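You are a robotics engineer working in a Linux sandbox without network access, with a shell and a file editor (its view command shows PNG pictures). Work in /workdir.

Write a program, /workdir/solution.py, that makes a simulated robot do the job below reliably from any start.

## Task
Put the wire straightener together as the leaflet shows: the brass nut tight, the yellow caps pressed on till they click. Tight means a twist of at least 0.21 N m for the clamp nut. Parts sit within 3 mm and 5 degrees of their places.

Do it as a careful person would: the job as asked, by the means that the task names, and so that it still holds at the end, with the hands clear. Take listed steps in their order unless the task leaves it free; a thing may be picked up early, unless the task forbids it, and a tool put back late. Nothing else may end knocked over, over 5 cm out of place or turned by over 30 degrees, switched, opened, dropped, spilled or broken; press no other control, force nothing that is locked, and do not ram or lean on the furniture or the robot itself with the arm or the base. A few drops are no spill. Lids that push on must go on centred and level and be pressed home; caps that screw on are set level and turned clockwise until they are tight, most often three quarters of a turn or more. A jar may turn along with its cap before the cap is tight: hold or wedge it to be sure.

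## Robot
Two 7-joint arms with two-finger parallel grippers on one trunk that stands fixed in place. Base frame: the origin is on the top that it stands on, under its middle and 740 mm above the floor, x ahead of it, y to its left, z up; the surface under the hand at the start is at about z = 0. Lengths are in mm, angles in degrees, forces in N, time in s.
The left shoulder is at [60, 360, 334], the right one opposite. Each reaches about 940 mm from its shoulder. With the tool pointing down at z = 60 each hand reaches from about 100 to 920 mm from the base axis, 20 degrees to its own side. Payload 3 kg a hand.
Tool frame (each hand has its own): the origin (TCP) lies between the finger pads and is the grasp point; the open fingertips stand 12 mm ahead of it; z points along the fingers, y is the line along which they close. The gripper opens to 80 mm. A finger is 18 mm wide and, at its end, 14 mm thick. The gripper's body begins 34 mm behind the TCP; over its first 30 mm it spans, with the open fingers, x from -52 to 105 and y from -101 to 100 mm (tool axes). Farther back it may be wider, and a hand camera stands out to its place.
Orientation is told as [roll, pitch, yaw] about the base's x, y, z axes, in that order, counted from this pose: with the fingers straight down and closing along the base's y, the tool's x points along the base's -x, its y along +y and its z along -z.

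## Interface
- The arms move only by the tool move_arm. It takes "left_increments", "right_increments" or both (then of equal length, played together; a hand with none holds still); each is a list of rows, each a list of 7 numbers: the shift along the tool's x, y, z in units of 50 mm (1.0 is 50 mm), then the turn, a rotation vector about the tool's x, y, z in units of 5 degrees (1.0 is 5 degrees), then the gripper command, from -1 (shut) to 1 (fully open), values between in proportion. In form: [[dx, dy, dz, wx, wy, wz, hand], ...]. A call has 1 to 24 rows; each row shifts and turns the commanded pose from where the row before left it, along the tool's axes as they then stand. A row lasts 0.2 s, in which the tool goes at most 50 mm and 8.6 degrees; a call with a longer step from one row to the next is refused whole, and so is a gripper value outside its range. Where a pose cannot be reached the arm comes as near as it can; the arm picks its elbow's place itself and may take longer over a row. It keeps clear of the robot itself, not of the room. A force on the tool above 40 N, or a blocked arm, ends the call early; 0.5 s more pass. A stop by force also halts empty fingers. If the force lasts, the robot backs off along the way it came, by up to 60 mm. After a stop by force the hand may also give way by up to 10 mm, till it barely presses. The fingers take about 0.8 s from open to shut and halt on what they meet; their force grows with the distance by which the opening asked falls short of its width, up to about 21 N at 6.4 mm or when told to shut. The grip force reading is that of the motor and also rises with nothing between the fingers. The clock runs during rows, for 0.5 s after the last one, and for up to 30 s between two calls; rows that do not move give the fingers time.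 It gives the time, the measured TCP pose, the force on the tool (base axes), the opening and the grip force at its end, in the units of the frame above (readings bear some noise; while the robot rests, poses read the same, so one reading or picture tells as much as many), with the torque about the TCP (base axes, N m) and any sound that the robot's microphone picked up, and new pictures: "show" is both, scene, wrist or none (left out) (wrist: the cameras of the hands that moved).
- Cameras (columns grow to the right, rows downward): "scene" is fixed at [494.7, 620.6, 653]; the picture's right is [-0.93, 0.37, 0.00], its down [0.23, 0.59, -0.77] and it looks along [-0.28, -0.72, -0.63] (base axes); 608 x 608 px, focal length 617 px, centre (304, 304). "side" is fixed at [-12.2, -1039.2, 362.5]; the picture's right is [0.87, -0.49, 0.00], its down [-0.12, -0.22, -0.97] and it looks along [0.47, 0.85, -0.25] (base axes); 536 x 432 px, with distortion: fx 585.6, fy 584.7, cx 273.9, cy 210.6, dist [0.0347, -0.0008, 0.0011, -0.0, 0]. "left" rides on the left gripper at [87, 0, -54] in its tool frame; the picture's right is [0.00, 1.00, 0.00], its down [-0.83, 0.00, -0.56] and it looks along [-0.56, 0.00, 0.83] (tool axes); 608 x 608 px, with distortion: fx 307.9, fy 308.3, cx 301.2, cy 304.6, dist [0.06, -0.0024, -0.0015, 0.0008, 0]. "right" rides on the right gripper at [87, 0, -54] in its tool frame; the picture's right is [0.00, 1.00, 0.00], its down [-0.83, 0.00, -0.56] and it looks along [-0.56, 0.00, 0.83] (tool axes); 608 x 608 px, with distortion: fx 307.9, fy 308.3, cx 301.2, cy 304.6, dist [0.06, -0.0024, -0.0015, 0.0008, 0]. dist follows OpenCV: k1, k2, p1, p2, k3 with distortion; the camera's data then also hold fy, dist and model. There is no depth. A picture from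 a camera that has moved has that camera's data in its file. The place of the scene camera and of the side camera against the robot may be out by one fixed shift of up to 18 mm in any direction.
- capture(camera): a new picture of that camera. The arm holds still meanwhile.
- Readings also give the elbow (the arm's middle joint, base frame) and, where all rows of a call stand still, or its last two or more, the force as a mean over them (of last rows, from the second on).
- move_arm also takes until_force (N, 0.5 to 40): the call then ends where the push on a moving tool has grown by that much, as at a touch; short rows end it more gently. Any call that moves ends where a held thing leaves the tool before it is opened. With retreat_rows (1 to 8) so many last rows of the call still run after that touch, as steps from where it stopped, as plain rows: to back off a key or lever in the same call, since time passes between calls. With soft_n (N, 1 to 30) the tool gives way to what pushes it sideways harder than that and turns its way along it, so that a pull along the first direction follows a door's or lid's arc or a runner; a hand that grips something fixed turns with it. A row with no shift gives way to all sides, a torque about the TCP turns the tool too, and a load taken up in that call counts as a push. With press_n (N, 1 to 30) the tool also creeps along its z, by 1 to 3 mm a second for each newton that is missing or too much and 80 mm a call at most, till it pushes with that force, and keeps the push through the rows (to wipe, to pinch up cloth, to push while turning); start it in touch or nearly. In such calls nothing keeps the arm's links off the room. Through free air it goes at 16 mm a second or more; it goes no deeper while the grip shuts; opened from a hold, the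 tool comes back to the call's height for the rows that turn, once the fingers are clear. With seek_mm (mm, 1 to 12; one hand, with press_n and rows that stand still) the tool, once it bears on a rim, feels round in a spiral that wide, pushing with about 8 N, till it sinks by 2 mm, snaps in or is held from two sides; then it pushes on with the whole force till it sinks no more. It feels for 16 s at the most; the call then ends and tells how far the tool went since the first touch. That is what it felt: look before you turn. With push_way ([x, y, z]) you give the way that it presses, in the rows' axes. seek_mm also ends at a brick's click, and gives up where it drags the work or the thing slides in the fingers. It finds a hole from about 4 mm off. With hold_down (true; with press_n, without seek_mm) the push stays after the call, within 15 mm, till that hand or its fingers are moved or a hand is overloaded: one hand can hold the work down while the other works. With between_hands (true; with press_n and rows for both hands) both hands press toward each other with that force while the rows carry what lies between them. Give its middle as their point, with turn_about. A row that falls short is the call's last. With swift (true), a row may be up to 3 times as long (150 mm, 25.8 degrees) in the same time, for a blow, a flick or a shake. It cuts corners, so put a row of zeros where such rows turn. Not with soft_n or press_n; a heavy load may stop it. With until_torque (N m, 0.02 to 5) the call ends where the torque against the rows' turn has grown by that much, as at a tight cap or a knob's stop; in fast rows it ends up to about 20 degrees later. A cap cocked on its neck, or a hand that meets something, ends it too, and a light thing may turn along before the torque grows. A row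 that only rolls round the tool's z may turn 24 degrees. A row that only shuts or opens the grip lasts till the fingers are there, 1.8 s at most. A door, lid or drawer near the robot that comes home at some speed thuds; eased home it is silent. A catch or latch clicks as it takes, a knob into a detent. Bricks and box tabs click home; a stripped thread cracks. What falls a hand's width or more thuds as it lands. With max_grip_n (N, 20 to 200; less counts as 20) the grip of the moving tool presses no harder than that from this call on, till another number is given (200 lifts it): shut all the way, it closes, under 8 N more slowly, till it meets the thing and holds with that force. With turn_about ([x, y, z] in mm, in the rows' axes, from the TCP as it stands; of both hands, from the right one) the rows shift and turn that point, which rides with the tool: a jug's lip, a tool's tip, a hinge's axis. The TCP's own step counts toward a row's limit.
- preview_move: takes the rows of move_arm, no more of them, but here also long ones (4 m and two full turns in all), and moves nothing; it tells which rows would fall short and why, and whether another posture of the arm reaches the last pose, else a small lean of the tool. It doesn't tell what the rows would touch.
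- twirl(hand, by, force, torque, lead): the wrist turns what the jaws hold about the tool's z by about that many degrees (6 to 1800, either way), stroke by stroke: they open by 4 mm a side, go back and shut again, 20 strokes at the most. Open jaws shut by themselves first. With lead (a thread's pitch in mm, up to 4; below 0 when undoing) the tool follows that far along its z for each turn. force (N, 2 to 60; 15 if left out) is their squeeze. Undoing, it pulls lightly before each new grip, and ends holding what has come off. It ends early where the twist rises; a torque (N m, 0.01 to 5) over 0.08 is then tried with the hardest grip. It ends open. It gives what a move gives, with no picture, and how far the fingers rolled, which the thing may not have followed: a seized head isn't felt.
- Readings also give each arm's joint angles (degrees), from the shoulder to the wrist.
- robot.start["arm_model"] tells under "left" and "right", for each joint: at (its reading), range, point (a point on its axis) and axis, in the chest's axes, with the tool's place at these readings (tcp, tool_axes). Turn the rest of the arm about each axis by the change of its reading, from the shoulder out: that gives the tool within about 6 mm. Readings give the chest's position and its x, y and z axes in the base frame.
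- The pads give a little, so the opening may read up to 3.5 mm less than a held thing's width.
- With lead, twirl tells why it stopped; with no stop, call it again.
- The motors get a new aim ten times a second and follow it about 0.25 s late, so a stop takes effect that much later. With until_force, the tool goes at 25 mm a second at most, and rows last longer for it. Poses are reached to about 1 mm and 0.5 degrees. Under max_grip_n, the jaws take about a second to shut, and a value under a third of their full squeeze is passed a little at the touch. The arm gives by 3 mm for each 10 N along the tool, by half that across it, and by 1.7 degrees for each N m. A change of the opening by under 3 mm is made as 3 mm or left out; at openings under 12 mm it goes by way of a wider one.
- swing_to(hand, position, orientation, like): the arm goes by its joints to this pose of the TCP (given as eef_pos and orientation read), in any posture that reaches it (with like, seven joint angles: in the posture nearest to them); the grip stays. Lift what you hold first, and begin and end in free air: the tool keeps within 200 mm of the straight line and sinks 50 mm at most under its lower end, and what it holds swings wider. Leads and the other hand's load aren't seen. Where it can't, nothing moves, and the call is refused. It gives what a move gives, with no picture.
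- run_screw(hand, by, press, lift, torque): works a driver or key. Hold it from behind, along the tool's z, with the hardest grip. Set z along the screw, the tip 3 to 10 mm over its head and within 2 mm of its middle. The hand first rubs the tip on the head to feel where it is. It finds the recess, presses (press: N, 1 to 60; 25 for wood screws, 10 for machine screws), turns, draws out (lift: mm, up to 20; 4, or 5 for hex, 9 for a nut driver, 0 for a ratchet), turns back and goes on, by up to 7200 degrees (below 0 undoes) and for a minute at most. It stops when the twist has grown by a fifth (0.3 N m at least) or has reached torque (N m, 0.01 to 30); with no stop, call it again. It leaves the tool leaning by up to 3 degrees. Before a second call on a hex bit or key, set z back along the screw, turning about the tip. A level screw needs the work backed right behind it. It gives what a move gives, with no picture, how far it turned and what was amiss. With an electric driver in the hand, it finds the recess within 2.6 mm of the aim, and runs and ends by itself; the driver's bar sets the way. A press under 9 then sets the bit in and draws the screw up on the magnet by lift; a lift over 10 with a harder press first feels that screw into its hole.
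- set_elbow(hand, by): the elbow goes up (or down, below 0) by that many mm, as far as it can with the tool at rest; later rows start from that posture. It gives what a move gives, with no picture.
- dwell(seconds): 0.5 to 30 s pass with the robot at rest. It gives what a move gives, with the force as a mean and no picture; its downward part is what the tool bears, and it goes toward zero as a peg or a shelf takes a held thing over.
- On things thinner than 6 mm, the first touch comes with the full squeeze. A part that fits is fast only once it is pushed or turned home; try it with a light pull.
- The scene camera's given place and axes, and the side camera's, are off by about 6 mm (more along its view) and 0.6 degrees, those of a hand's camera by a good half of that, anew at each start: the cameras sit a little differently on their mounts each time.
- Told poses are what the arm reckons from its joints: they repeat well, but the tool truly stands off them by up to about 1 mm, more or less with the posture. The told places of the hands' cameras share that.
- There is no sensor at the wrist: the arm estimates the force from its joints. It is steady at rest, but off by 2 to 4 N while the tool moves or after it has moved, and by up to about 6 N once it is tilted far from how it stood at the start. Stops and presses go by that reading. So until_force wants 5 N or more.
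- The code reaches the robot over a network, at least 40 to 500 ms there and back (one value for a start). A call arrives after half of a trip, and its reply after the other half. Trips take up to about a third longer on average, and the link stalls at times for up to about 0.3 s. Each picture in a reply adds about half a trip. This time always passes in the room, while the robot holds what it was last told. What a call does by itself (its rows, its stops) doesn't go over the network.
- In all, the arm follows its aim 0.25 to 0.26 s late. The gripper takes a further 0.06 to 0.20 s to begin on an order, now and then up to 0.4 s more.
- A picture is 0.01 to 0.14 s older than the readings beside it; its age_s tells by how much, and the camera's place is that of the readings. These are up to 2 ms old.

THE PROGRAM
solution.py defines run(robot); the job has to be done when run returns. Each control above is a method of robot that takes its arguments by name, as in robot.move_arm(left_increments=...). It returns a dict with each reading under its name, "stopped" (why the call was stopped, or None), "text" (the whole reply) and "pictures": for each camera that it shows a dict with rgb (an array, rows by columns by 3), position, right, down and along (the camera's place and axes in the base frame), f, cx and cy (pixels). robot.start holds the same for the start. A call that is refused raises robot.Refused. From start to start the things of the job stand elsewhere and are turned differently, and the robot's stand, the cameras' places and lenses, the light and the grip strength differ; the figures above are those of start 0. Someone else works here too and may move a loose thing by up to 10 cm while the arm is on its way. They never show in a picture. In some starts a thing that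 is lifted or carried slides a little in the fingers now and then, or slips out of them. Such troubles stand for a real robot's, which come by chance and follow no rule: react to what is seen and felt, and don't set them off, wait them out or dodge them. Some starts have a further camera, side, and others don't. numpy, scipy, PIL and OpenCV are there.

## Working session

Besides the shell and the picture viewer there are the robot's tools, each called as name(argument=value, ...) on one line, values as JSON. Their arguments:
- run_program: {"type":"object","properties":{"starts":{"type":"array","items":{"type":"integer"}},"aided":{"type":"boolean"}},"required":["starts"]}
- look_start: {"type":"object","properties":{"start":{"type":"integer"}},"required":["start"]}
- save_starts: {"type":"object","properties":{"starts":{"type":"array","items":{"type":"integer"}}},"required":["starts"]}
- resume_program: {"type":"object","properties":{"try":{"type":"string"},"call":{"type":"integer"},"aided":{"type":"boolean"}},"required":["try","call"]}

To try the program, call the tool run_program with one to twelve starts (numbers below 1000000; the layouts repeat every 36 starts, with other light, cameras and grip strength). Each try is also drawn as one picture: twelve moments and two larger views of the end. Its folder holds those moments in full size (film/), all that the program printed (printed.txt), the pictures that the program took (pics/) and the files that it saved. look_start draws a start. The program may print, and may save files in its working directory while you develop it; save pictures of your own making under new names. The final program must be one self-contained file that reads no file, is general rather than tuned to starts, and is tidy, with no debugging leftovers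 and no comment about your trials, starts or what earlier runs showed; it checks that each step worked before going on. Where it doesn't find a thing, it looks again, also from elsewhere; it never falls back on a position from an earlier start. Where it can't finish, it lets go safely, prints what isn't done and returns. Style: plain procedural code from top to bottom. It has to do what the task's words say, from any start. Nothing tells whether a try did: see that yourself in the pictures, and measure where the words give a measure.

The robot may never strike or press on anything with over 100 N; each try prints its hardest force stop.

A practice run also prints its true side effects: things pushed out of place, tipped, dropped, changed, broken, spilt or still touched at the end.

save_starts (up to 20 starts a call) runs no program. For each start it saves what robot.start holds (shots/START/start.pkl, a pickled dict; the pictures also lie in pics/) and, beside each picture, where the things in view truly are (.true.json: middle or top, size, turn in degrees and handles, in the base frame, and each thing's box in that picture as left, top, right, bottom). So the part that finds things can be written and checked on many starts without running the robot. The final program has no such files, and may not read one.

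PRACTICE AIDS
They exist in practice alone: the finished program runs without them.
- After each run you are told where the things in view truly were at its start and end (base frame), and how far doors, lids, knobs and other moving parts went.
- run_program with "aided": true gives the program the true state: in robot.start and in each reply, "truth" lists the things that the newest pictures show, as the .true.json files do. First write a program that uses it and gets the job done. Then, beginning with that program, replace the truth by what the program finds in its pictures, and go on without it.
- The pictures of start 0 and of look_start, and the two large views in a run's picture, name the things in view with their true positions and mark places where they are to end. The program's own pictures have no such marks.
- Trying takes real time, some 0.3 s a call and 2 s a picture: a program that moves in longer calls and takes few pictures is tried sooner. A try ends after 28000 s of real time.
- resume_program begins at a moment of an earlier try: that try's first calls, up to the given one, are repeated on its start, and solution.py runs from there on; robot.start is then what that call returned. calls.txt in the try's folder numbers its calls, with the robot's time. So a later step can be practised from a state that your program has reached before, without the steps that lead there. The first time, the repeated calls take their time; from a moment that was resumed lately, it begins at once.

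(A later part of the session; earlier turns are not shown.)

```bash
cd /workdir && cat src/70_handle.py src/50_survey.py
```

```text
# ---------------------------------------------------------------- taking and putting down

def relocate(view, part):
    """Measures a loose part anew; tells whether it is still about where it was."""
    before = part.pose
    take_stock(view)
    turn = 0 if part.kind in ROUND else 3
    pose, share = fit(view, SHAPES[part.kind], before, [3, 3, 0.4, 0, 0, turn], [12, 7, 4, 2])
    print('    relocate', part.kind, round(share, 2), step_between(before, pose).round(1)[[0, 1, 2, 5]]) #D
    if share > 0.45 and any(p is part for p in S.loose):
        part.pose = pose
        return True
    return False


def load_of(part):
    """A held part as balls in the tool frame."""
    if part.kind == "slide":
        balls = grid([-23, 0, 23], np.linspace(-50, 50, 6), [7], [8])
    else:
        balls = grid([-10, 0, 10], [-10, 0, 10], [8], [10 if part.kind == "roller" else 8])
    return np.c_[apply(np.linalg.inv(part.grip), balls[:, :3]), balls[:, 3]]


def holding(hand, part):
    return abs(width(hand) - part.width) < 4


def take(plan):
    """Picks the plan's part up; tells whether it is in the hand."""
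    hand, part, way = plan.hand, plan.part, plan.take
    park(OTHER[hand])
    set_jaws(hand, way.opening)
    if not travel(hand, way.q):
        print('    no route') #D
        return False
    hover = tool_pose(hand)
    grip = frame(yaw=way.turn) @ plan.grip.pose
    for back, options in ((28, {}), (0, {"until_force": 12})):
        if not relocate(look(hand), part) or move(hand, part.pose @ grip @ frame(z=-back), 15, **options):
            move(hand, hover)
            return False
    set_jaws(hand, 0)
    print('    grip', width(hand), S.reading[hand + '_grip_force']) #D
    part.grip, part.width = grip, width(hand)
    if not -5 < part.width - plan.grip.width < 2:
        set_jaws(hand, way.opening)
        move(hand, hover)
        return False
    S.loose, S.held = [p for p in S.loose if p is not part], [part]
    move(hand, hover)
    return holding(hand, part)


def in_hand(view, part):
    """Measures how a held part sits in the fingers, and hides it in the picture; tells how well it matched."""
    pose = view.tool @ np.linalg.inv(part.grip)
    doubt = [2, 0.7, 0.6, 0.1, 1.5, 1.0 * (part.kind == "slide")]
    pose, share = fit(view, SHAPES[part.kind], pose, doubt, [12, 7, 4, 2], part.grip)
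    print('    in hand', round(share, 2), step_between(np.eye(4), np.linalg.inv(view.tool) @ pose @ part.grip).round(1)) #D
    part.grip = np.linalg.inv(pose) @ view.tool
    cover(view, view.hidden, apply(pose, body(part.kind) if part.kind != "roller" else lathed((0, 20), (16, 20))), 4)
    return share


def let_go(hand, part):
    """Opens the jaws a little and backs the hand out of reach of everything."""
    set_jaws(hand, min(80, part.width + 7))
    S.held = []
    tool = tool_pose(hand)
    move(hand, tool @ frame(z=min(-30, (tool[2, 3] - CARRY_HEIGHT - 12) / -tool[2, 2])))


def put_down(hand, part, spot, way):
    """Stands a held part on a free place of the table."""
    if not travel(hand, way.q, load_of(part)):
        return False
    in_hand(look(hand), part)
    goal = way.line[0]
    low = apply(goal @ np.linalg.inv(part.grip), np.zeros(3))[2]
    move(hand, raised(goal, 8 - low), 15)
    move(hand, raised(goal, -2 - low), 2.5, until_force=6)
    if not holding(hand, part):
        return False
    part.pose = tool_pose(hand) @ np.linalg.inv(part.grip)
    part.pose = frame(*part.pose[:2, 3], 0, yaw_of(S.plate if part.kind in ROUND else part.pose))
    let_go(hand, part)
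    S.loose.append(part)
    take_stock(look(hand))
    return True


# ---------------------------------------------------------------- fitting parts

# How far above its seat a part first meets the plate's fittings, and how far above it comes to rest.
ENTRY = {"slide": 25.0, "nut": 12.0, "roller": 25.0, "cap": 9.0, "guide": 12.0}
REST = {"slide": 0.0, "nut": 8.0, "roller": 0.0, "cap": 1.8, "guide": 0.0}
PITCH = 1.25


def plate_in(view):
    """The plate's pose as this picture shows it, with the parts that are on it."""
    into_plate = np.linalg.inv(S.plate)
    shape = SHAPES["plate"] + [(apply(into_plate @ part.pose, corners), colour, least)
                               for part in S.fitted for corners, colour, least in SHAPES[part.kind]]
    pose, share = fit(view, shape, S.plate, [1.5, 1.5, 1, 0.15, 0.15, 0.3], [6, 3, 2])
    print('    plate', round(share, 2), step_between(S.plate, pose).round(1)) #D
    return pose


def height_over(hand, goal):
    return step_between(goal, tool_pose(hand))[2] * -1


def lower_onto(hand, part, seat):
    """Lines the held part up with its seat by eye and lowers it; returns the tool's pose for the seated part."""
    kind = part.kind
    for _ in range(2):
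        view = look(hand)
        in_hand(view, part)
        goal = plate_in(view) @ seat @ part.grip
        move(hand, raised(goal, ENTRY[kind] + 5), 12)
    move(hand, raised(goal, REST[kind] + 2), 4, until_force=12)
    press(hand, 8, 6)
    print('    rest', step_between(goal, tool_pose(hand)).round(1)[:3], S.reading[hand + '_wrist_force']) #D
    if holding(hand, part) and height_over(hand, goal) > REST[kind] + 2:
        press(hand, 10, seek_mm=4)
        print('    seek', step_between(goal, tool_pose(hand)).round(1)[:3], S.reading[hand + '_wrist_force']) #D
    return goal if holding(hand, part) and abs(height_over(hand, goal) - REST[kind]) < 2 else None


def height_seen(hand, kind, seat, guess):
    """How far above its seat a picture shows a part, and the plate's pose in that picture."""
    view = look(hand)
    plate = plate_in(view)
    pose, share = fit(view, SHAPES[kind], raised(plate @ seat, guess), [0.3, 0.3, 4, 0, 0, 0], [14, 8, 4, 2])
    print('    seen', kind, round(share, 2), step_between(plate @ seat, pose).round(1)[:3]) #D
    return (step_between(plate @ seat, pose)[2] if share > 0.25 else None), plate


def tighten(hand, part, seat):
    """Runs the nut down its thread till the twist rises; tells whether it is then on the slide."""
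    height = REST["nut"]
    for _ in range(8):
        stopped = note_reply(S.robot.twirl(hand=hand, by=1800, force=15, torque=0.35, lead=PITCH))
        S.opening[hand] = width(hand)
        print('    twirl', S.reading['fingers rolled'], S.reading['strokes']) #D
        height = max(0, height - PITCH * abs(S.reading["fingers rolled"]) / 360)
        height, plate = height_seen(hand, "nut", seat, height)
        if height is None:
            return False
        if stopped and "torque asked" in stopped and height < 1.2:
            return True
        x, y, z = (plate @ seat)[:3, 3]
        move(hand, frame(x, y, z + height + 31, yaw_of(tool_pose(hand))) @ DOWN, 3)
    return False


def click_on(hand, part, goal):
    """Presses a cap till it clicks: from the sides first, then with the shut fingers on its top."""
    S.clicked = False
    press(hand, 30)
    print('    pressed', step_between(goal, tool_pose(hand)).round(1)[:3], S.reading[hand + '_wrist_force']) #D
    if not S.clicked:
        top = raised(frame(*(tool_pose(hand) @ np.linalg.inv(part.grip))[:2, 3], S.plate[2, 3] + 44 + 15 + 12,
                           yaw_of(goal)) @ DOWN, 6)
        set_jaws(hand, part.width + 7)
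        move(hand, top, 10)
        set_jaws(hand, 0)
        press(hand, 30, 12)
        for push in (3, 6):
            if not S.clicked:
                press(hand, 30, 5)
                play(hand, [[0, 0, push / 50, 0, 0, 0], np.zeros(6)])
        move(hand, top)
    return S.clicked


def fit_part(hand, part, seat, way):
    """Brings a held part to its seat and makes it fast there."""
    if not travel(hand, way.q, load_of(part)):
        return False
    hover = tool_pose(hand)
    turn = wrap(yaw_of(hover @ np.linalg.inv(part.grip)) - yaw_of(S.plate @ seat))
    turned = seat @ frame(yaw=min(turns_of(part.kind), key=lambda t: abs(wrap(t - turn))))
    for _ in range(3):
        goal = lower_onto(hand, part, turned)
        if goal is not None or not holding(hand, part):
            break
        move(hand, hover, 10)
    if goal is None:
        return False
    fast = True
    if part.kind == "nut":
        fast = tighten(hand, part, seat)
    elif part.kind == "cap":
        fast = click_on(hand, part, goal)
    let_go(hand, part)
    height, _ = height_seen(hand, part.kind, seat, 0)
    if height is not None:
        part.pose = S.plate @ seat
        S.fitted.append(part)
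    return fast and height is not None and abs(height) < 1.5


# ---------------------------------------------------------------- surveying

# Poses of the left tool as x, y, z, yaw and pitch; the right one's are mirrored.
OVERVIEWS = [(340, 200, 520, -15, 10), (330, 60, 480, 0, 5), (330, 380, 480, -10, 5)]
SWEEP = [(430, 130, 350, 0, 34), (430, 450, 350, 0, 34)]
WIDER_SWEEP = [(500, 380, 350, 0, 10), (330, 40, 330, 0, 40), (520, 80, 400, 0, 25), (380, 560, 330, 40, 25),
               (400, 250, 250, -90, 25), (400, 250, 250, 90, 25)]


def look_from(hand, x, y, z, yaw, pitch):
    side = SIDE[hand]
    return look(hand) if go_to(hand, frame(x, side * y, z, side * yaw, pitch) @ DOWN) else None


def calibration(views):
    """The camera's true seat on the hand, and the plate's pose, that agree best with all these pictures."""
    hand = views[0].hand
    marks = grid([-50, 50], [-120, 0, 120], [PLATE_TOP, 45])
    seen = []
    for view in views:
        pose, share = fit(view, SHAPES["plate"], S.plate, [6, 6, 6, 1, 1, 1], [14, 9, 5, 3, 2])
        if share > 0.4:
            seen.append((view, project(view, apply(pose, marks))))
    mount = S.mount[hand]

    def misses(step):
        S.mount[hand] = mount @ nudge(step[:6])
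        points = apply(S.plate @ nudge(step[6:]), marks)
        height = S.plate[2, 3] + step[8]
        return np.r_[np.ravel([project(view, points) - pixels for view, pixels in seen]) / 2,
                     step[:6] / [3, 3, 3, 0.4, 0.4, 0.4], step[6:] / [9, 9, 9, 0.2, 0.2, 2], height]

    step = least_squares(misses, np.zeros(12)).x
    print('   mount', hand, step[:6].round(1), 'rms', round(2 * misses(step)[:-13].std(), 2)) #D
    S.mount[hand], S.plate = mount @ nudge(step[:6]), S.plate @ nudge(step[6:])
    return len(seen) >= 3


def calibrate(hand):
    """Looks at the plate with the hand turned and tilted in several ways."""
    views = []
    side = SIDE[hand]
    for yaw, tilt in ((-80, 25), (-80, 0), (0, 0), (0, -25), (80, 0), (80, 25)):
        for height, aside in ((160, 0), (220, 0), (220, -70), (300, -70)):
            middle = frame(*S.plate[:3, 3]) @ frame(0, side * aside, PLATE_TOP, roll=side * tilt)
            if go_to(hand, middle @ frame(z=height, yaw=side * yaw) @ DOWN):
                views.append(look(hand))
                break
    return len(views) >= 3 and calibration(views)


def sweep(hand, poses, done=lambda: False):
    for pose in poses:
        if done():
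            break
        view = look_from(hand, *pose)
        if view:
            take_stock(view)


def survey():
    """Finds the leaflet, the plate and the parts; returns what is amiss, if anything."""
    for hand in HANDS:
        move(hand, raised(tool_pose(hand), max(0, 400 - tool_pose(hand)[2, 3])), 40)
    views = []
    for pose in OVERVIEWS:
        views += filter(None, [look_from(hand, *pose) for hand in HANDS])
        S.leaflet = find_leaflet(views)
        S.plate = None if S.leaflet is None else find_plate(views)
        if S.plate is not None:
            break
    else:
        return "the leaflet and the plate were not both found"
    for hand in HANDS[::-1]:
        if not calibrate(hand):
            return "the plate could not be measured"
        for view in views:
            if view.hand == hand:
                take_stock(view)
        sweep(hand, SWEEP)
    S.leaflet = next(pose for pose in (find_leaflet(views), S.leaflet) if pose is not None)
    for hand in HANDS:
        sweep(hand, WIDER_SWEEP, lambda: not any(map(missing, COUNT)))
    return None
```

```bash
cd /workdir && cat src/30_see.py src/40_find.py
```

```text
# ---------------------------------------------------------------- pictures

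TABLE_COLOUR = np.array([130.0, 120.0, 100.0])
GREEN, RED, BLUE, YELLOW = (-1, 1, 0), (1, -1, 0), (-1, 0, 1), (1, 0, -1)
BRIGHT, DARK = (1, 0, 0), (-0.34, -0.33, -0.33)


def told_mount(hand):
    picture = S.reading["pictures"][hand]
    camera = np.eye(4)
    camera[:3, :3] = Rotation.from_matrix(np.array([picture[k] for k in ("right", "down", "along")]).T).as_matrix()
    camera[:3, 3] = picture["position"]
    return np.linalg.inv(tool_pose(hand)) @ camera


def camera_of(view):
    return view.tool @ S.mount[view.hand]


def depth(view, points):
    camera = camera_of(view)
    return (points - camera[:3, 3]) @ camera[:3, 2]


def project(view, points):
    camera = camera_of(view)
    seen = (points - camera[:3, 3]) @ camera[:3, :3]
    x, y = (seen[..., i] / np.maximum(seen[..., 2], 1) for i in (0, 1))
    k1, k2, p1, p2, k3 = view.dist
    r = np.minimum(x * x + y * y, 6)
    bent = np.stack([x * k + 2 * p1 * x * y + p2 * (r + 2 * x * x), y * k + p1 * (r + 2 * y * y) + 2 * p2 * x * y], -1)
    return bent * view.focal + view.centre


def on_level(view, pixels, z):
    """Where the rays through the pixels meet the given height."""
    flat = cv2.undistortPoints((np.reshape(pixels, (-1, 1, 2)) - view.centre) / view.focal, np.eye(3), view.dist)
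    camera = camera_of(view)
    rays = np.c_[flat[:, 0], np.ones(len(flat))] @ camera[:3, :3].T
    return camera[:3, 3] + rays * (z - camera[2, 3]) / np.minimum(rays[:, 2:], -1e-3)


def cover(view, mask, points, margin=0):
    """Sets the pixels that the convex body of these points takes up."""
    ahead = depth(view, points) > 15
    if ahead.any():
        hull = cv2.convexHull(project(view, points[ahead]).round().astype(np.int32))
        cv2.fillConvexPoly(mask, hull, 1)
        if margin:
            cv2.polylines(mask, [hull], True, 1, 2 * margin)
    return mask


def read_at(image, pixels, outside):
    """The image's values at the nearest pixels."""
    column, row = np.moveaxis(np.rint(pixels).astype(int), -1, 0)
    inside = (column >= 3) & (row >= 3) & (column < image.shape[1] - 3) & (row < image.shape[0] - 3)
    return np.where(inside, image[row * inside, column * inside], outside)


def robot_mask(view):
    """The pixels that the fingers, the arms and the mast take up."""
    mask = np.zeros(view.rgb.shape[:2], np.uint8)
    half = width(view.hand) / 2
    bodies = [grid([-30, 24], np.linspace(-100, 100, 9), [-36])]
    for s in (1, -1):
        bodies += [grid([-9, 9], [s * half, s * (half + 14)], [-9, 12]),
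                   np.vstack([grid([-9, 9], [s * (half + 4), s * (half + 15)], [-6]),
                              grid([-11, 11], [s * (half + 6), s * (half + 28)], [-36])])]
    for body in bodies:
        cover(view, mask, apply(view.tool, body), 4)
    cover(view, mask, np.vstack([ring(0, 0, 0, 50), ring(0, 0, 60, 50)]), 2)
    cover(view, mask, grid([-120, 72], [-27, 27], [60, 112]), 2)
    for hand in HANDS:
        x, y = S.model[hand]["point"][0][:2]
        cover(view, mask, np.vstack([ring(x, y, 0, 74), ring(x - 100, y, 0, 96), ring(x, y, 200, 62)]))
        for *centre, radius in whole_arm(hand):
            if radius > 40 and depth(view, centre) > 1.7 * radius:
                cover(view, mask, centre + radius * np.vstack([np.roll(ring(0, 0, 0, 1, 8), i, 1) for i in range(3)]))
    return mask


def look(hand):
    """A picture from the hand's camera, with colours scaled so that the table always looks alike."""
    picture = S.robot.capture(camera=hand)["pictures"][hand]
    view = SimpleNamespace(hand=hand, tool=tool_pose(hand), rgb=np.array(picture["rgb"], np.float32),
                           focal=np.array([picture["f"], picture.get("fy", picture["f"])]),
                           centre=np.array([picture["cx"], picture["cy"]]) - 0.5,
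                           dist=np.array(picture.get("dist", np.zeros(5)), float))
    view.hidden = robot_mask(view)
    spots = project(view, grid(np.arange(100, 480, 10), np.arange(-420, 420, 10), [0]))
    column, row = np.rint(spots[read_at(view.hidden, spots, 1) == 0]).astype(int).T
    table = np.median(view.rgb[row, column] if len(row) > 100 else view.rgb[view.hidden == 0], 0)
    tint = S.tint.setdefault(hand, TABLE_COLOUR / table)
    view.rgb = cv2.GaussianBlur(view.rgb * np.float32(tint * TABLE_COLOUR[1] / (tint * table)[1]), (0, 0), 0.7)
    return view


# ---------------------------------------------------------------- fitting shapes to edges

def slab(half_x, half_y, top, chamfer):
    """A block with chamfered edges."""
    x, y = half_x - chamfer, half_y - chamfer
    return np.vstack([grid([-half_x, half_x], [-y, y], [chamfer, top - chamfer]), grid([-x, x], [-y, y], [top]),
                      grid([-x, x], [-half_y, half_y], [chamfer, top - chamfer])])


def lathed(*rings, at=(0, 0)):
    return np.vstack([ring(*at, z, radius, 48) for z, radius in rings])


# Convex outlines, each with the colour that is stronger inside it than outside and the least step at its edge.
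SHAPES = {
    "plate": [(slab(62.5, 150, PLATE_TOP, 3), GREEN, 3)]
             + [(lathed((51.2, 5), (53, 3.5), at=at), BRIGHT, 8) for at in PLATE_STUDS]
             + [(lathed((26.3, 10), (28, 8.5), at=at), BRIGHT, 8) for at in PLATE_STUDS]
             + [(lathed((30.8, 4), at=at), BRIGHT, 8) for at in PINS[::2]]
             + [(grid([x - 19.5, x + 19.5], [y - 13.5, y + 13.5], [28]), BRIGHT, 8) for x, y in SOCKETS]
             + [(lathed((16.8, 8.3), at=at), BRIGHT, 8) for at in BOLTS],
    "slide": [(slab(29, 56, 12, 0.5), RED, 8)]
             + [(lathed((12, 4.3), at=(16, y)), (-1, 0, 0), 8) for y in (-42, 0, 42)]
             + [(lathed((35.2, 5), (37, 3.5), at=(-17, y)), (0, 1, 0), 8) for y in (-32, 32)],
    "roller": [(lathed((14.95, 15.87)), BLUE, 5), (lathed((15.2, 8.6)), YELLOW, 5), (lathed((14.9, 5.1)), DARK, 8)],
    "cap": [(lathed((1.3, 10.93), (13.5, 10.93), (15, 9.4)), YELLOW, 8)],
    "nut": [(lathed((20, 15.65), (35, 15.65), (36, 14.6)), YELLOW, 8), (lathed((0, 11.25), (19, 11.25)), YELLOW, 8),
            (lathed((34.8, 4.25)), DARK, 8)],
    "guide": [(grid([-7.7, 7.7], [-13.7, 13.7], [0.6, 34]), DARK, 6)],
    "leaflet": [(np.array([[x, y, z] for x, z in ((0, 2), (LEAFLET_RUN, LEAFLET_HEIGHT))
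                           for y in (-LEAFLET_HALF_WIDTH, LEAFLET_HALF_WIDTH)]), BRIGHT, 8)],
}


def outline(view, pose, corners):
    """Points a few pixels apart round the outline of a convex body, and the outward directions there."""
    pixels = project(view, apply(pose, corners))
    a = cv2.convexHull(pixels.astype(np.float32), returnPoints=False)[:, 0]
    b = np.roll(a, -1)
    along = pixels[b] - pixels[a]
    length = np.linalg.norm(along, axis=1)
    ends = np.r_[0, np.cumsum(length)]
    spacing = max(2.5, ends[-1] / 400)
    at = np.arange(spacing / 2, ends[-1], spacing)
    k = np.searchsorted(ends, at) - 1
    t = (at - ends[k]) / length[k]
    clear = (length[k] < 12) | (np.minimum(t, 1 - t) * length[k] > 2.5)
    k, t = k[clear], t[clear, None]
    return corners[a[k]] * (1 - t) + corners[b[k]] * t, np.c_[along[k, 1], -along[k, 0]] / length[k, None]


def find_edges(view, shape, pose, reach):
    """The outlines' points in sight, their outward directions, and the edge found for each (NaN if none)."""
    offsets = np.arange(-reach - 1, reach + 1.01, 0.5)
    result = [(np.zeros((0, 3)), np.zeros((0, 2)), np.zeros((0, 2)))]
    shape = [entry for entry in shape if depth(view, apply(pose, entry[0])).min() > 15]
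    filled = {colour: np.zeros_like(view.hidden) for _, colour, _ in shape}
    for corners, colour, _ in shape:
        cover(view, filled[colour], apply(pose, corners))
    for corners, colour, least in shape:
        points, normals = outline(view, pose, corners)
        pixels = project(view, apply(pose, points))
        sight = (read_at(view.hidden, pixels, 1) == 0) & (read_at(filled[colour], pixels + 2 * normals, 0) == 0)
        points, normals, pixels = points[sight], normals[sight], pixels[sight]
        lines = pixels[:, None] + offsets[:, None] * normals[:, None]
        lines = np.stack([lines + k * normals[:, None, ::-1] * [1, -1] for k in (-1, 0, 1)])
        profile = sum(weight * map_coordinates(view.rgb[..., c], [lines[..., 1], lines[..., 0]], order=1).mean(0)
                      for c, weight in enumerate(colour) if weight)
        drop = profile[:, :-2] - profile[:, 2:]
        peak = np.argmax(drop[:, 1:-1], 1) + 1
        before, best, after = (drop[np.arange(len(peak)), peak + i] for i in (-1, 0, 1))
        offset = offsets[peak + 1] + 0.25 * (before - after) / np.minimum(before - 2 * best + after, -1e-6)
        edges = pixels + normals * offset[:, None]
        real = (best > least) & (best >= before) & (best >= after) & (read_at(view.hidden, edges, 1) == 0)
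        result.append((points, normals, np.where(real[:, None], edges, np.nan)))
    return [np.concatenate(column) for column in zip(*result)]


def fit(view, shape, pose, doubt, reaches, axes=np.eye(4)):
    """Moves a shape onto the picture's edges; also tells what share of its outline is then matched.

    doubt tells how far the pose may be off along and about each of the axes, which are given in its own frame.
    """
    def moved(step):
        return pose @ axes @ nudge(step * doubt) @ np.linalg.inv(axes)

    def misses(step):
        return ((project(view, apply(moved(step), points[real])) - edges[real]) * normals[real]).sum(1)

    step = np.zeros(6)
    for reach in reaches:
        points, normals, edges = find_edges(view, shape, moved(step), reach)
        real = ~np.isnan(edges[:, 0])
        if real.sum() < 8:
            return pose, 0.0
        miss = misses(step)
        slope = np.array([misses(step + 1e-3 * unit) - miss for unit in np.eye(6)]).T / 1e-3
        change = np.zeros(6)
        for _ in range(6):
            weight = 1 / (1 + ((miss + slope @ change) / (reach / 5)) ** 2)
            change = -np.linalg.solve((slope.T * weight) @ slope + np.eye(6), slope.T @ (weight * miss) + step)
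        step += change
    return moved(step), (np.abs(misses(step)) < 1).sum() / len(real)


# ---------------------------------------------------------------- finding things

def coloured(view, kind):
    """The pixels that have the colour of that kind of thing."""
    r, g, b = np.moveaxis(view.rgb, -1, 0)
    if kind == "plate":
        return (g > 1.1 * r) & (g > 1.06 * b)
    if kind == "slide":
        return (g < 0.55 * r) & (r > 45)
    if kind == "roller":
        return (b > 1.2 * g) & (b > 1.2 * r) & (b > 40)
    if kind == "guide":
        return (np.maximum(r, b) < 52) | ((r < 92) & (b > 0.9 * r) & (b < 1.15 * r) & (g < 1.1 * r))
    return (b < 0.58 * g) & (g > 0.55 * r) & (r > 50)


def patches(mask, least):
    """The convex hulls of a mask's patches, as pixels."""
    contours = cv2.findContours(mask.astype(np.uint8), cv2.RETR_EXTERNAL, cv2.CHAIN_APPROX_SIMPLE)[0]
    return [cv2.convexHull(c)[:, 0] for c in contours if cv2.contourArea(c) >= least]


def overlap(view, hull, corners):
    """The common part of a patch and a convex body's outline, as a share of both together."""
    a, b = hull.astype(np.float32), cv2.convexHull(project(view, corners).astype(np.float32))
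    common = cv2.intersectConvexConvex(a, b)[0]
    return common / (cv2.contourArea(a) + cv2.contourArea(b) - common)


def rectangle(view, hull, z):
    """The middle, the heading of the short side and the sides of a patch that lies at height z."""
    (x, y), (a, b), yaw = cv2.minAreaRect(on_level(view, hull, z)[:, :2].astype(np.float32))
    return x, y, yaw + 90 * (a > b), min(a, b), max(a, b)


def find_leaflet(views):
    """Tries the leaflet's outline all over the table for the place where it is bright inside and dark outside."""
    def border(inset):
        slant = np.hypot(LEAFLET_RUN, LEAFLET_HEIGHT)
        across, up = LEAFLET_HALF_WIDTH - inset, slant - inset
        face = np.vstack([grid([inset, up], np.linspace(-180, 180, 7)), grid(np.linspace(30, 270, 6), [-across, across])])
        return np.c_[face[:, 0] * LEAFLET_RUN / slant, face[:, 1], face[:, 0] * LEAFLET_HEIGHT / slant]

    places = grid(np.arange(340, 700, 9), np.arange(-400, 400, 9), [0])
    brightness = [np.where(view.hidden, np.nan, view.rgb[..., 0]) for view in views]
    best, leaflet = 300, None
    for yaw in range(-27, 28, 3):
        score = 0
        for view, image in zip(views, brightness):
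            inner, outer = (read_at(image, project(view, places[:, None] + apply(frame(yaw=yaw), border(inset))), np.nan)
                            for inset in (10, -10))
            score += np.nansum(np.clip(np.minimum(inner - outer, inner - TABLE_COLOUR[0]), -30, 30), 1)
        if score.max() > best:
            best, leaflet = score.max(), frame(*places[score.argmax()], yaw)
    if leaflet is None:
        return None
    fits = [fit(view, SHAPES["leaflet"], leaflet, [6, 6, 0, 0, 0, 2], [8, 5, 4]) for view in views]
    return max(fits, key=lambda f: f[1])[0]


def leaflet_mask(view):
    corners = np.vstack([grid([-3, LEAFLET_DEPTH], [-1, 1], [0]), grid([LEAFLET_RUN], [-1, 1], [LEAFLET_HEIGHT])])
    corners[:, 1] *= LEAFLET_HALF_WIDTH
    corners = apply(S.leaflet, corners)
    edges = np.vstack([np.linspace(a, b, 12) for a in corners for b in corners])
    return cover(view, np.zeros_like(view.hidden), edges, 2)


def find_plate(views):
    best, plate = 0.3, None
    for view in views:
        for hull in patches(coloured(view, "plate") & ~(view.hidden | leaflet_mask(view)).astype(bool), 1500):
            x, y, yaw, short, long = rectangle(view, hull, PLATE_TOP)
            if abs(short - 130) < 20 and abs(long - 303) < 20:
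                for turn in (0, 180):
                    pose, share = fit(view, SHAPES["plate"], frame(x, y, 0, yaw + turn), [5, 5, 3, 0, 0, 2], [6, 4, 2])
                    if share > best:
                        best, plate = share, pose
    return plate


def body(kind):
    """The corners of what shows as one patch of the kind's colour."""
    return np.vstack([outline[0] for outline in SHAPES[kind][:2 if kind == "nut" else 1]])


def ground(x, y):
    """The height of the table, or of the plate where that is."""
    local = apply(np.linalg.inv(S.plate), np.array([x, y, 0.0]))
    return PLATE_TOP if abs(local[0]) < 62.5 and abs(local[1]) < 150 else 0.0


def identify(view, hull, kind):
    """How well a standing part of this kind explains a patch, and its pose."""
    corners = body(kind)
    middle = (corners[:, 2].min() + corners[:, 2].max()) / 2
    moments = cv2.moments(hull)
    centre = np.array([moments["m10"], moments["m01"]]) / moments["m00"]
    z = ground(*on_level(view, centre, middle + PLATE_TOP)[0, :2])
    x, y, _ = on_level(view, centre, z + middle)[0]
    yaws = {"slide": rectangle(view, hull, z + middle)[2] + np.array([0, 180]), "guide": range(0, 180, 30)}
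    best = 0, None
    for yaw in yaws.get(kind, [yaw_of(S.plate)]):
        pose = frame(x, y, z, yaw)
        if overlap(view, hull, apply(pose, corners)) > 0.42:
            pose, share = fit(view, SHAPES[kind], pose, [3, 3, 0, 0, 0, 10 * (kind in yaws)], [5, 3, 2])
            score = share * overlap(view, hull, apply(pose, corners))
            if score > best[0]:
                best = score, pose
    return best


def out_of_sight(view):
    """The pixels in which no loose part can show."""
    taken = view.hidden | leaflet_mask(view)
    taken[[0, -1]] = taken[:, [0, -1]] = 1
    for part in S.fitted:
        cover(view, taken, apply(part.pose, body(part.kind)), 4)
    for x, y in SOCKETS:
        cover(view, taken, apply(S.plate, grid([x - 19, x + 19], [y - 13, y + 13], [PLATE_TOP, 28])), 1)
    return taken


def sightings(view, taken):
    """The loose parts that a picture shows whole."""
    rim = cv2.dilate(taken, np.ones((3, 3), np.uint8))
    found = []
    for kinds in (["slide"], ["cap", "nut"], ["roller"], ["guide"]):
        for hull in patches(coloured(view, kinds[0]) & (taken == 0), 25):
            x, y, _ = on_level(view, hull.mean(0), 10)[0]
            if -50 < x < 720 and abs(y) < 850 and not rim[hull[:, 1], hull[:, 0]].any():
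                score, pose, kind = max(((*identify(view, hull, k), k) for k in kinds), key=lambda f: f[0])
                if score > 0.45 and all(apart(pose, other.pose) > 20 for other in found):
                    found.append(SimpleNamespace(kind=kind, pose=pose, score=score))
    return found


def missing(kind):
    """How many parts of the kind are neither fitted nor in a hand nor known to lie about."""
    return COUNT[kind] - sum(part.kind == kind for part in S.loose + S.fitted + S.held)


def take_stock(view):
    """Brings the list of loose parts up to date with a picture."""
    taken = out_of_sight(view)
    seen = sightings(view, taken)
    for part in list(S.loose):
        twin = next((s for s in seen if apart(s.pose, part.pose) < 18), None)
        if twin:
            seen = [s for s in seen if s is not twin]
            if twin.score > (0.45 if twin.kind == part.kind else part.score):
                vars(part).update(vars(twin))
            continue
        place = cover(view, np.zeros_like(taken), apply(part.pose, body(part.kind))) > 0
        if place.any() and not taken[place].any() and coloured(view, part.kind)[place].mean() < 0.1:
            S.loose = [p for p in S.loose if p is not part]
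    for part in seen:
        S.loose.append(part)
        if missing(part.kind) < 0:
            doubtful = min((p for p in S.loose if p.kind == part.kind), key=lambda p: p.score)
            S.loose = [p for p in S.loose if p is not doubtful]
```

```bash
cd /workdir && cat dev/wrap.py dev/off.py dev/build.py dev/resume.py dev/plan_all.py dev/v.py
```

```text
import pickle as _pk, time as _tm, traceback as _tb
_run = run
_LOG = []
class _Spy:
    def __init__(s, r): s.r = r; s.start = r.start; s.Refused = r.Refused
    def __getattr__(s, name):
        def f(**kw):
            try: out = getattr(s.r, name)(**kw)
            except s.r.Refused as e:
                _LOG.append((name, kw, 'REFUSED ' + str(e))); print('   refused', name, str(e)[:100]); raise
            rec = dict(out); rec['pictures'] = {c: {k: v for k, v in p.items() if k != 'rgb'} | {'png': cv2.imencode('.png', p['rgb'])[1]} for c, p in out['pictures'].items()}
            _LOG.append((name, kw, rec)); return out
        return f
import builtins as _bi
_TXT = []
def print(*a):
    n = sum(1 for l in _LOG if l[0] not in ('note', 'start') and not isinstance(l[2], str))
    _TXT.append('%4d %5.0f ' % (n, S.reading['clock']) + ' '.join(map(str, a))); _note('print', _TXT[-1])
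def _note(*a): _LOG.append(('note', a, None))
def _mark(label):
    n = sum(1 for l in _LOG if l[0] not in ('note', 'start') and not isinstance(l[2], str))
    _note('state', label, n, _pk.dumps({k: ({**v, 'pictures': {}} if k == 'reading' else v) for k, v in vars(S).items() if k != 'robot'}))
def _restore(robot):
    import base64, zlib
    vars(S).update(_pk.loads(zlib.decompress(base64.b64decode(_STATE)))); S.robot = robot
def run(robot):
    np.set_printoptions(suppress=True, linewidth=200); t = _tm.time(); c = _tm.process_time()
    _LOG.append(('start', {}, {k: v for k, v in robot.start.items() if k != 'pictures'}))
    try: _run(_Spy(robot))
    finally:
        _pk.dump(_LOG, open('log.pkl', 'wb')); open('dbg.txt', 'w').write('\n'.join(_TXT) + '\n'); _bi.print(_TXT[-1] if _TXT else '', 'real %.0f s, cpu %.0f s' % (_tm.time() - t, _tm.process_time() - c))
import sys; sys.path.insert(0,'dev')
import pickle, glob, json, time
from v import *
from prog import *
import prog
np.set_printoptions(precision=2,suppress=True,linewidth=170)
class Fake:
    pass
def unpng(p):
    q=dict(p); q['rgb']=cv2.imdecode(p['png'],1); return q
def setup(run):
    L=load(run); st=dict(L[0][2]); st['pictures']={}
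    for h in HANDS:
        j=json.load(open(f'runs/{run}/pics/000_{h}.json')); st['pictures'][h]=j
    R=Fake(); R.start=st; begin(R); return L,R
def views(run):
    L,R=setup(run); out=[]; notes=[]
    for i,(name,kw,r) in enumerate(L[1:],1):
        if name=='note': notes.append(kw); continue
        if name=='capture':
            h=kw['camera']
            if h not in HANDS: continue
            R.capture=lambda camera,r=r:{'pictures':{camera:unpng(r['pictures'][camera])}}
            v=look(h); v.i=i; v.reading=S.reading; v.notes=notes; notes=[]; out.append(v)
        elif isinstance(r,dict) and 'left_eef_pos' in r: S.reading=r
    return out
def truth(run):
    n=int(run.split('start')[1])%36
    return pickle.load(open('dev/lay.pkl','rb'))[n]
def img(v,mask=False):
    im=np.clip(v.rgb,0,255).astype(np.uint8).copy()
    if mask:
        c,_=cv2.findContours(v.hidden,cv2.RETR_LIST,cv2.CHAIN_APPROX_NONE); cv2.drawContours(im,c,-1,(255,0,0),1)
    return im
def draw(v,items,s=1,box=None,mask=False,reach=2):
    im=img(v,mask); U=[]
    if s!=1: im=cv2.resize(im,None,fx=s,fy=s,interpolation=cv2.INTER_CUBIC)
    for shape,pose in items:
        if isinstance(shape,str): shape=SHAPES[shape]
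        P,N,E=find_edges(v,shape,pose,reach); u=project(v,apply(pose,P)); U.append(u)
        ok=np.abs(((u-E)*N).sum(1))<1
        for z,o in zip((u+.5)*s,ok): cv2.circle(im,(int(z[0]),int(z[1])),0 if s<3 else 1,(0,255,0) if o else (255,0,255),-1)
    if box:
        c=np.vstack(U).mean(0) if len(np.vstack(U)) else np.array([304,304]); x,y=np.clip(c-box,0,608-2*box).astype(int)*s; im=im[y:y+2*box*s,x:x+2*box*s]
    return im
NAME={'roller slide':'slide','grooved roller':'roller','wire guide':'guide','clamp nut':'nut','stud cap':'cap'}
def tparts(run):
    return [SimpleNamespace(kind=NAME[t['name']],pose=frame(t['centre'][0],t['centre'][1],0,t['yaw']+90*(NAME[t['name']]=='slide'))) for t in truth(run)['things'] if t['name'] in NAME]
def tleaf(run):
    t=[t for t in truth(run)['things'] if t['name']=='leaflet'][0]
    return frame(*t['centre'][:2],0,t['yaw']+90)@frame(-96.5)
def xyy(p): return None if p is None else np.r_[p[:3,3],yaw_of(p)].round(1)
def state(run,label):
    m=[l[1] for l in load(run) if l[0]=='note' and l[1][0]=='state' and l[1][1]==label][0]
    d=pickle.loads(m[3]); vars(S).update(d); return m[2]
def rviews(run,parent,label):
    """views of a resumed run"""
    L,R=setup('013_start0'); state(parent,label); L=load(run); out=[]
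    for i,(name,kw,r) in enumerate(L[1:],1):
        if name=='capture' and kw['camera'] in HANDS:
            R.capture=lambda camera,r=r:{'pictures':{camera:unpng(r['pictures'][camera])}}
            v=look(kw['camera']); v.i=i; v.reading=S.reading; out.append(v)
        elif isinstance(r,dict) and 'left_eef_pos' in r: S.reading=r
    return out
import sys,glob,re
src=''.join(open(f).read() for f in sorted(glob.glob('src/*.py')))
clean=''.join(l for l in src.splitlines(True) if not l.rstrip().endswith('#D'))
open('dev/prog.py','w').write(src+'\ndef _note(*a): pass\ndef _mark(*a): pass\n')
if len(sys.argv)>1:
    extra=''.join(open(f).read() for f in sys.argv[2:])
    open('solution.py','w').write(src+'\n'+extra+open('dev/wrap.py').read())
else: open('solution.py','w').write(clean.rstrip()+'\n')
compile(open('solution.py').read(),'solution.py','exec')
import sys,pickle,base64,zlib,subprocess
run,label=sys.argv[1:3]
L=pickle.load(open(f'runs/{run}/log.pkl','rb'))
M=[l[1] for l in L if l[0]=='note' and l[1][0]=='state']
m=[m for m in M if m[1]==label]
if not m: print([(m[1],m[2]) for m in M]); sys.exit()
m=m[0]
open('/tmp/state.py','w').write('_STATE=%r\n'%base64.b64encode(zlib.compress(m[3])))
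subprocess.run(['python3','dev/build.py','dbg','/tmp/state.py',*sys.argv[3:]]); off=int(open(f'runs/{run}/calls.txt').read().strip().split('\n')[-1].split()[0])-sum(1 for l in L if l[0] not in('note','start') and not isinstance(l[2],str)); print('call',m[2]+off)
import sys; sys.path.insert(0,'dev')
from off import *
import os
KINDS=os.environ.get("KINDS","slide nut roller cap guide")
def layout(n):
    L,R=setup('013_start0'); run='x_start%d'%n
    S.reading=dict(S.reading)
    for h in HANDS: S.reading[h+'_joint angles']=list(PARKED)
    x,y,_=truth(run)['plate']; S.leaflet=tleaf(run); S.loose=tparts(run)
    S.plate=frame(*truth(run)['true'])
if __name__=='__main__':
  for n in map(int,sys.argv[1:]):
    layout(n); out=[]; t=time.time()
    for kind,seat in [s for s in STEPS if s[0] in KINDS]:
        seat=frame(*seat); txt=kind[0]
        for k in range(3):
            p=make_plan(kind,seat)
            if p is None:
                txt+=' NONE'+str([xyy(q.pose)[[0,1,3]].tolist() for q in S.loose if q.kind==kind]); break
            txt+=p.hand[0].upper()+'%d'%p.take.cost+('f' if abs(p.take.q[4])>80 else '')+'/%d'%p.put.cost+('f' if abs(p.put.q[4])>80 else '')+('^%d'%p.grip.lean if p.grip.lean else '')
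            if p.spot is None:
                S.loose=[q for q in S.loose if q is not p.part]; p.part.pose=S.plate@seat; S.fitted.append(p.part); break
            p.part.pose=p.spot; txt+='>'
        out.append(txt)
    print(n,xyy(S.plate)[:2].round(),' '.join(out),'%.0fs'%(time.time()-t),flush=True)
import pickle,numpy as np,cv2
def load(run): return pickle.load(open(f'runs/{run}/log.pkl','rb'))
def tile(ims,cols,name='dev/a.png'):
    h=max(i.shape[0] for i in ims); w=max(i.shape[1] for i in ims)
    rows=(len(ims)+cols-1)//cols
    o=np.zeros((rows*h,cols*w,3),np.uint8)
    for k,i in enumerate(ims): o[k//cols*h:k//cols*h+i.shape[0],k%cols*w:k%cols*w+i.shape[1]]=i
    cv2.imwrite(name,o[:,:,::-1])
def crop(im,c,r,s):
    M=np.array([[s,0,s*(r-c[0])],[0,s,s*(r-c[1])]],float)
    return cv2.warpAffine(im,M,(int(2*r*s),int(2*r*s)),flags=cv2.INTER_CUBIC)
def bright(im,g=1.5): return np.clip(im*g,0,255).astype(np.uint8)
```

```bash
cd /workdir && for s in 0 1 2 3 5 6; do echo == $s; tail -n 22 runs/021_start$s/dbg.txt | cut -c1-170; done
```

```text
== 0
 223   502     plate 0.56 [ 0.1 -0.1  0.   0.  -0.1  0. ]
 223   502     seen roller 0.79 [ 0.1 -0.3 -0.5]
 223   502   plan roller left 16 [331.  87.] lean 0 w 40.0 None
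 228   510     relocate roller 1.0 [ 0.7  0.1 -0.2 -0. ]
 230   512     relocate roller 0.93 [ 0.  -0.2 -0.2 -0. ]
 232   515     grip 39.8 21.3
 235   518     in hand 0.84 [-0.5 -0.2 -0.6  0.  -0.4 -0. ]
 235   518     plate 0.74 [-0.1 -0.  -0.1 -0.  -0.1  0.1]
 237   520     in hand 0.54 [-0.1  0.1 -0.7 -0.  -3.7  0. ]
 237   520     plate 0.72 [-0.   0.  -0.2  0.  -0.1  0.1]
 240   525     rest [-0.8  0.1 -0.4] [-0.7, -1.3, 9.3]
 243   528     plate 0.6 [-0.1 -0.   0.3 -0.  -0.2 -0. ]
 243   528     seen roller 0.83 [ 0.   0.  -0.6]
 243   528   no plan
 243   528   no plan
 243   528   no plan
 243   528   no plan
 243   528   no plan
 243   528   no plan
 243   528   no plan
 243   528   no plan
 246   563 Not done: the roller could not be fitted; 9 parts are not in place.
== 1
 116   190     no route
 116   190   plan nut left 33 [ 258. -408.] lean 0 w 31.0 None
 118   196    refused swing_to it found no way there; nothing moved
 118   196    refused swing_to it found no way there; nothing moved
 118   196    refused swing_to it found no way there; nothing moved
 118   196     no route
 118   196   plan nut left 29 [ 258. -408.] lean 0 w 31.0 None
 118   196    refused swing_to it found no way there; nothing moved
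 118   196    refused swing_to it found no way there; nothing moved
 118   196    refused swing_to it found no way there; nothing moved
 118   196     no route
 118   196   plan nut left 17 [ 258. -408.] lean 0 w 31.0 None
 118   196    refused swing_to it found no way there; nothing moved
 118   196    refused swing_to it found no way there; nothing moved
 118   196    refused swing_to it found no way there; nothing moved
 118   196     no route
 118   196   plan nut left 38 [ 258. -408.] lean 0 w 31.0 None
 118   196    refused swing_to it found no way there; nothing moved
 118   196    refused swing_to it found no way there; nothing moved
 118   196    refused swing_to it found no way there; nothing moved
 118   196     no route
 122   212 Not done: the nut could not be fitted; 13 parts are not in place.
== 2
  36    48    mount right [-1.9  2.4 -4.9  0.  -0.2  0. ] rms 0.34
  75   104    mount left [ 1.6 -0.5 -5.2 -0.   0.1  0.1] rms 0.3
  87   123   plan slide right 106 [ 276. -403.] lean 0 w 74.0 None
  96   141     relocate slide 0.94 [ 0.4 -0.5  0.2  0. ]
  98   143     relocate slide 0.85 [-0.5  0.3  0.1  0.1]
 100   147     grip 74.1 29.9
 102   150    refused swing_to it found no way there; nothing moved
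 103   153    refused swing_to it found no way there; nothing moved
 104   155    refused swing_to it found no way there; nothing moved
 104   155   lost or stuck 74.1
 109   159    refused swing_to it found no way there; nothing moved
 109   159    refused swing_to it found no way there; nothing moved
 109   159    refused swing_to it found no way there; nothing moved
 109   159 Not done: the slide could not be fitted; 14 parts are not in place.
== 3
 196   499     in hand 0.76 [ 0.2 -0.  -0.2 -0.   0.3  0. ]
 196   499     plate 0.46 [ 0.3 -0.2  0.2  0.1 -0.1 -0.1]
 199   504     rest [-0.1 -0.1  0.2] [-3.2, -2.9, 5.6]
 202   507     plate 0.49 [ 0.3  0.   0.2  0.1 -0.1 -0. ]
 202   507     seen roller 0.8 [ 0.3  0.2 -0.1]
 202   507   plan roller right 16 [184. 244.] lean 0 w 40.0 None
 203   512     no route
 203   512   plan roller right 32 [184. 244.] lean 0 w 40.0 None
 203   512     no route
 203   512   plan roller right 26 [184. 244.] lean 0 w 40.0 None
 203   512     no route
 203   512   plan roller right 55 [184. 244.] lean 0 w 40.0 None
 203   512     no route
 203   512   plan roller right 34 [184. 244.] lean 0 w 40.0 None
 203   512     no route
 203   512   plan roller right 58 [184. 244.] lean 0 w 40.0 None
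 203   512     no route
 203   512   plan roller right 32 [184. 244.] lean 0 w 40.0 None
 203   512     no route
 203   512   plan roller right 46 [184. 244.] lean 0 w 40.0 None
 203   512     no route
 207   545 Not done: the roller could not be fitted; 10 parts are not in place.
== 5
 187   472     in hand 0.87 [ 0.1 -0.  -0.1  0.   0.   0. ]
 187   472     plate 0.64 [ 0.3  0.1 -0.6  0.  -0.   0.2]
 190   478     rest [-0.3 -0.1  0.2] [-3.5, 1.2, 6.8]
 193   481     plate 0.58 [ 0.1  0.3 -0.3 -0.  -0.1  0.2]
 193   481     seen roller 0.77 [ 0.3 -0.1 -0.2]
 193   481   plan roller right 16 [116. 190.] lean 0 w 40.0 None
 194   486     no route
 194   486   plan roller right 22 [116. 190.] lean 0 w 40.0 None
 194   486     no route
 194   486   plan roller right 23 [116. 190.] lean 0 w 40.0 None
 194   486     no route
 194   486   plan roller right 41 [116. 190.] lean 0 w 40.0 None
 194   486     no route
 194   486   plan roller right 44 [116. 190.] lean 0 w 40.0 None
 194   486     no route
 194   486   plan roller right 21 [116. 190.] lean 0 w 40.0 None
 194   486     no route
 194   486   plan roller right 37 [116. 190.] lean 0 w 40.0 None
 194   486     no route
 194   486   plan roller right 42 [116. 190.] lean 0 w 40.0 None
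 194   486     no route
 198   523 Not done: the roller could not be fitted; 11 parts are not in place.
== 6
 175   482     relocate roller 0.58 [0.4 1.1 0.  0. ]
 177   484     relocate roller 0.9 [-0.1  0.1  0.2  0. ]
 179   488     grip 39.1 41.6
 184   494     in hand 0.8 [-0.2  0.2  0.1  0.  -0.1 -0. ]
 184   494     plate 0.66 [-0.2 -0.1  0.1 -0.2  0.1 -0.1]
 186   496     in hand 0.8 [-0.2 -0.   0.1  0.  -0.1 -0. ]
 186   496     plate 0.58 [ 0.   0.3 -0.3 -0.1  0.1 -0. ]
 189   502     rest [-0.8 -0.   0.3] [0.5, -0.5, 6.7]
 192   506     plate 0.63 [ 0.1  0.3 -0.1 -0.1  0.  -0.1]
 192   506     seen roller 0.78 [-0.  -0.1 -0.4]
 192   506   plan roller left 114 [253. 508.] lean 0 w 40.0 None
 201   524     relocate roller 0.96 [0.3 1.5 0.4 0. ]
 203   526     relocate roller 0.94 [-0.4 -0.5  0.3  0. ]
 205   531     grip 39.4 42.2
 207   535    refused swing_to it found no way there; nothing moved
 208   538    refused swing_to it found no way there; nothing moved
 209   541    refused swing_to it found no way there; nothing moved
 209   541   lost or stuck 39.4
 214   546    refused swing_to it found no way there; nothing moved
 215   548    refused swing_to it found no way there; nothing moved
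 216   550    refused swing_to it found no way there; nothing moved
 216   550 Not done: the roller could not be fitted; 11 parts are not in place.
```

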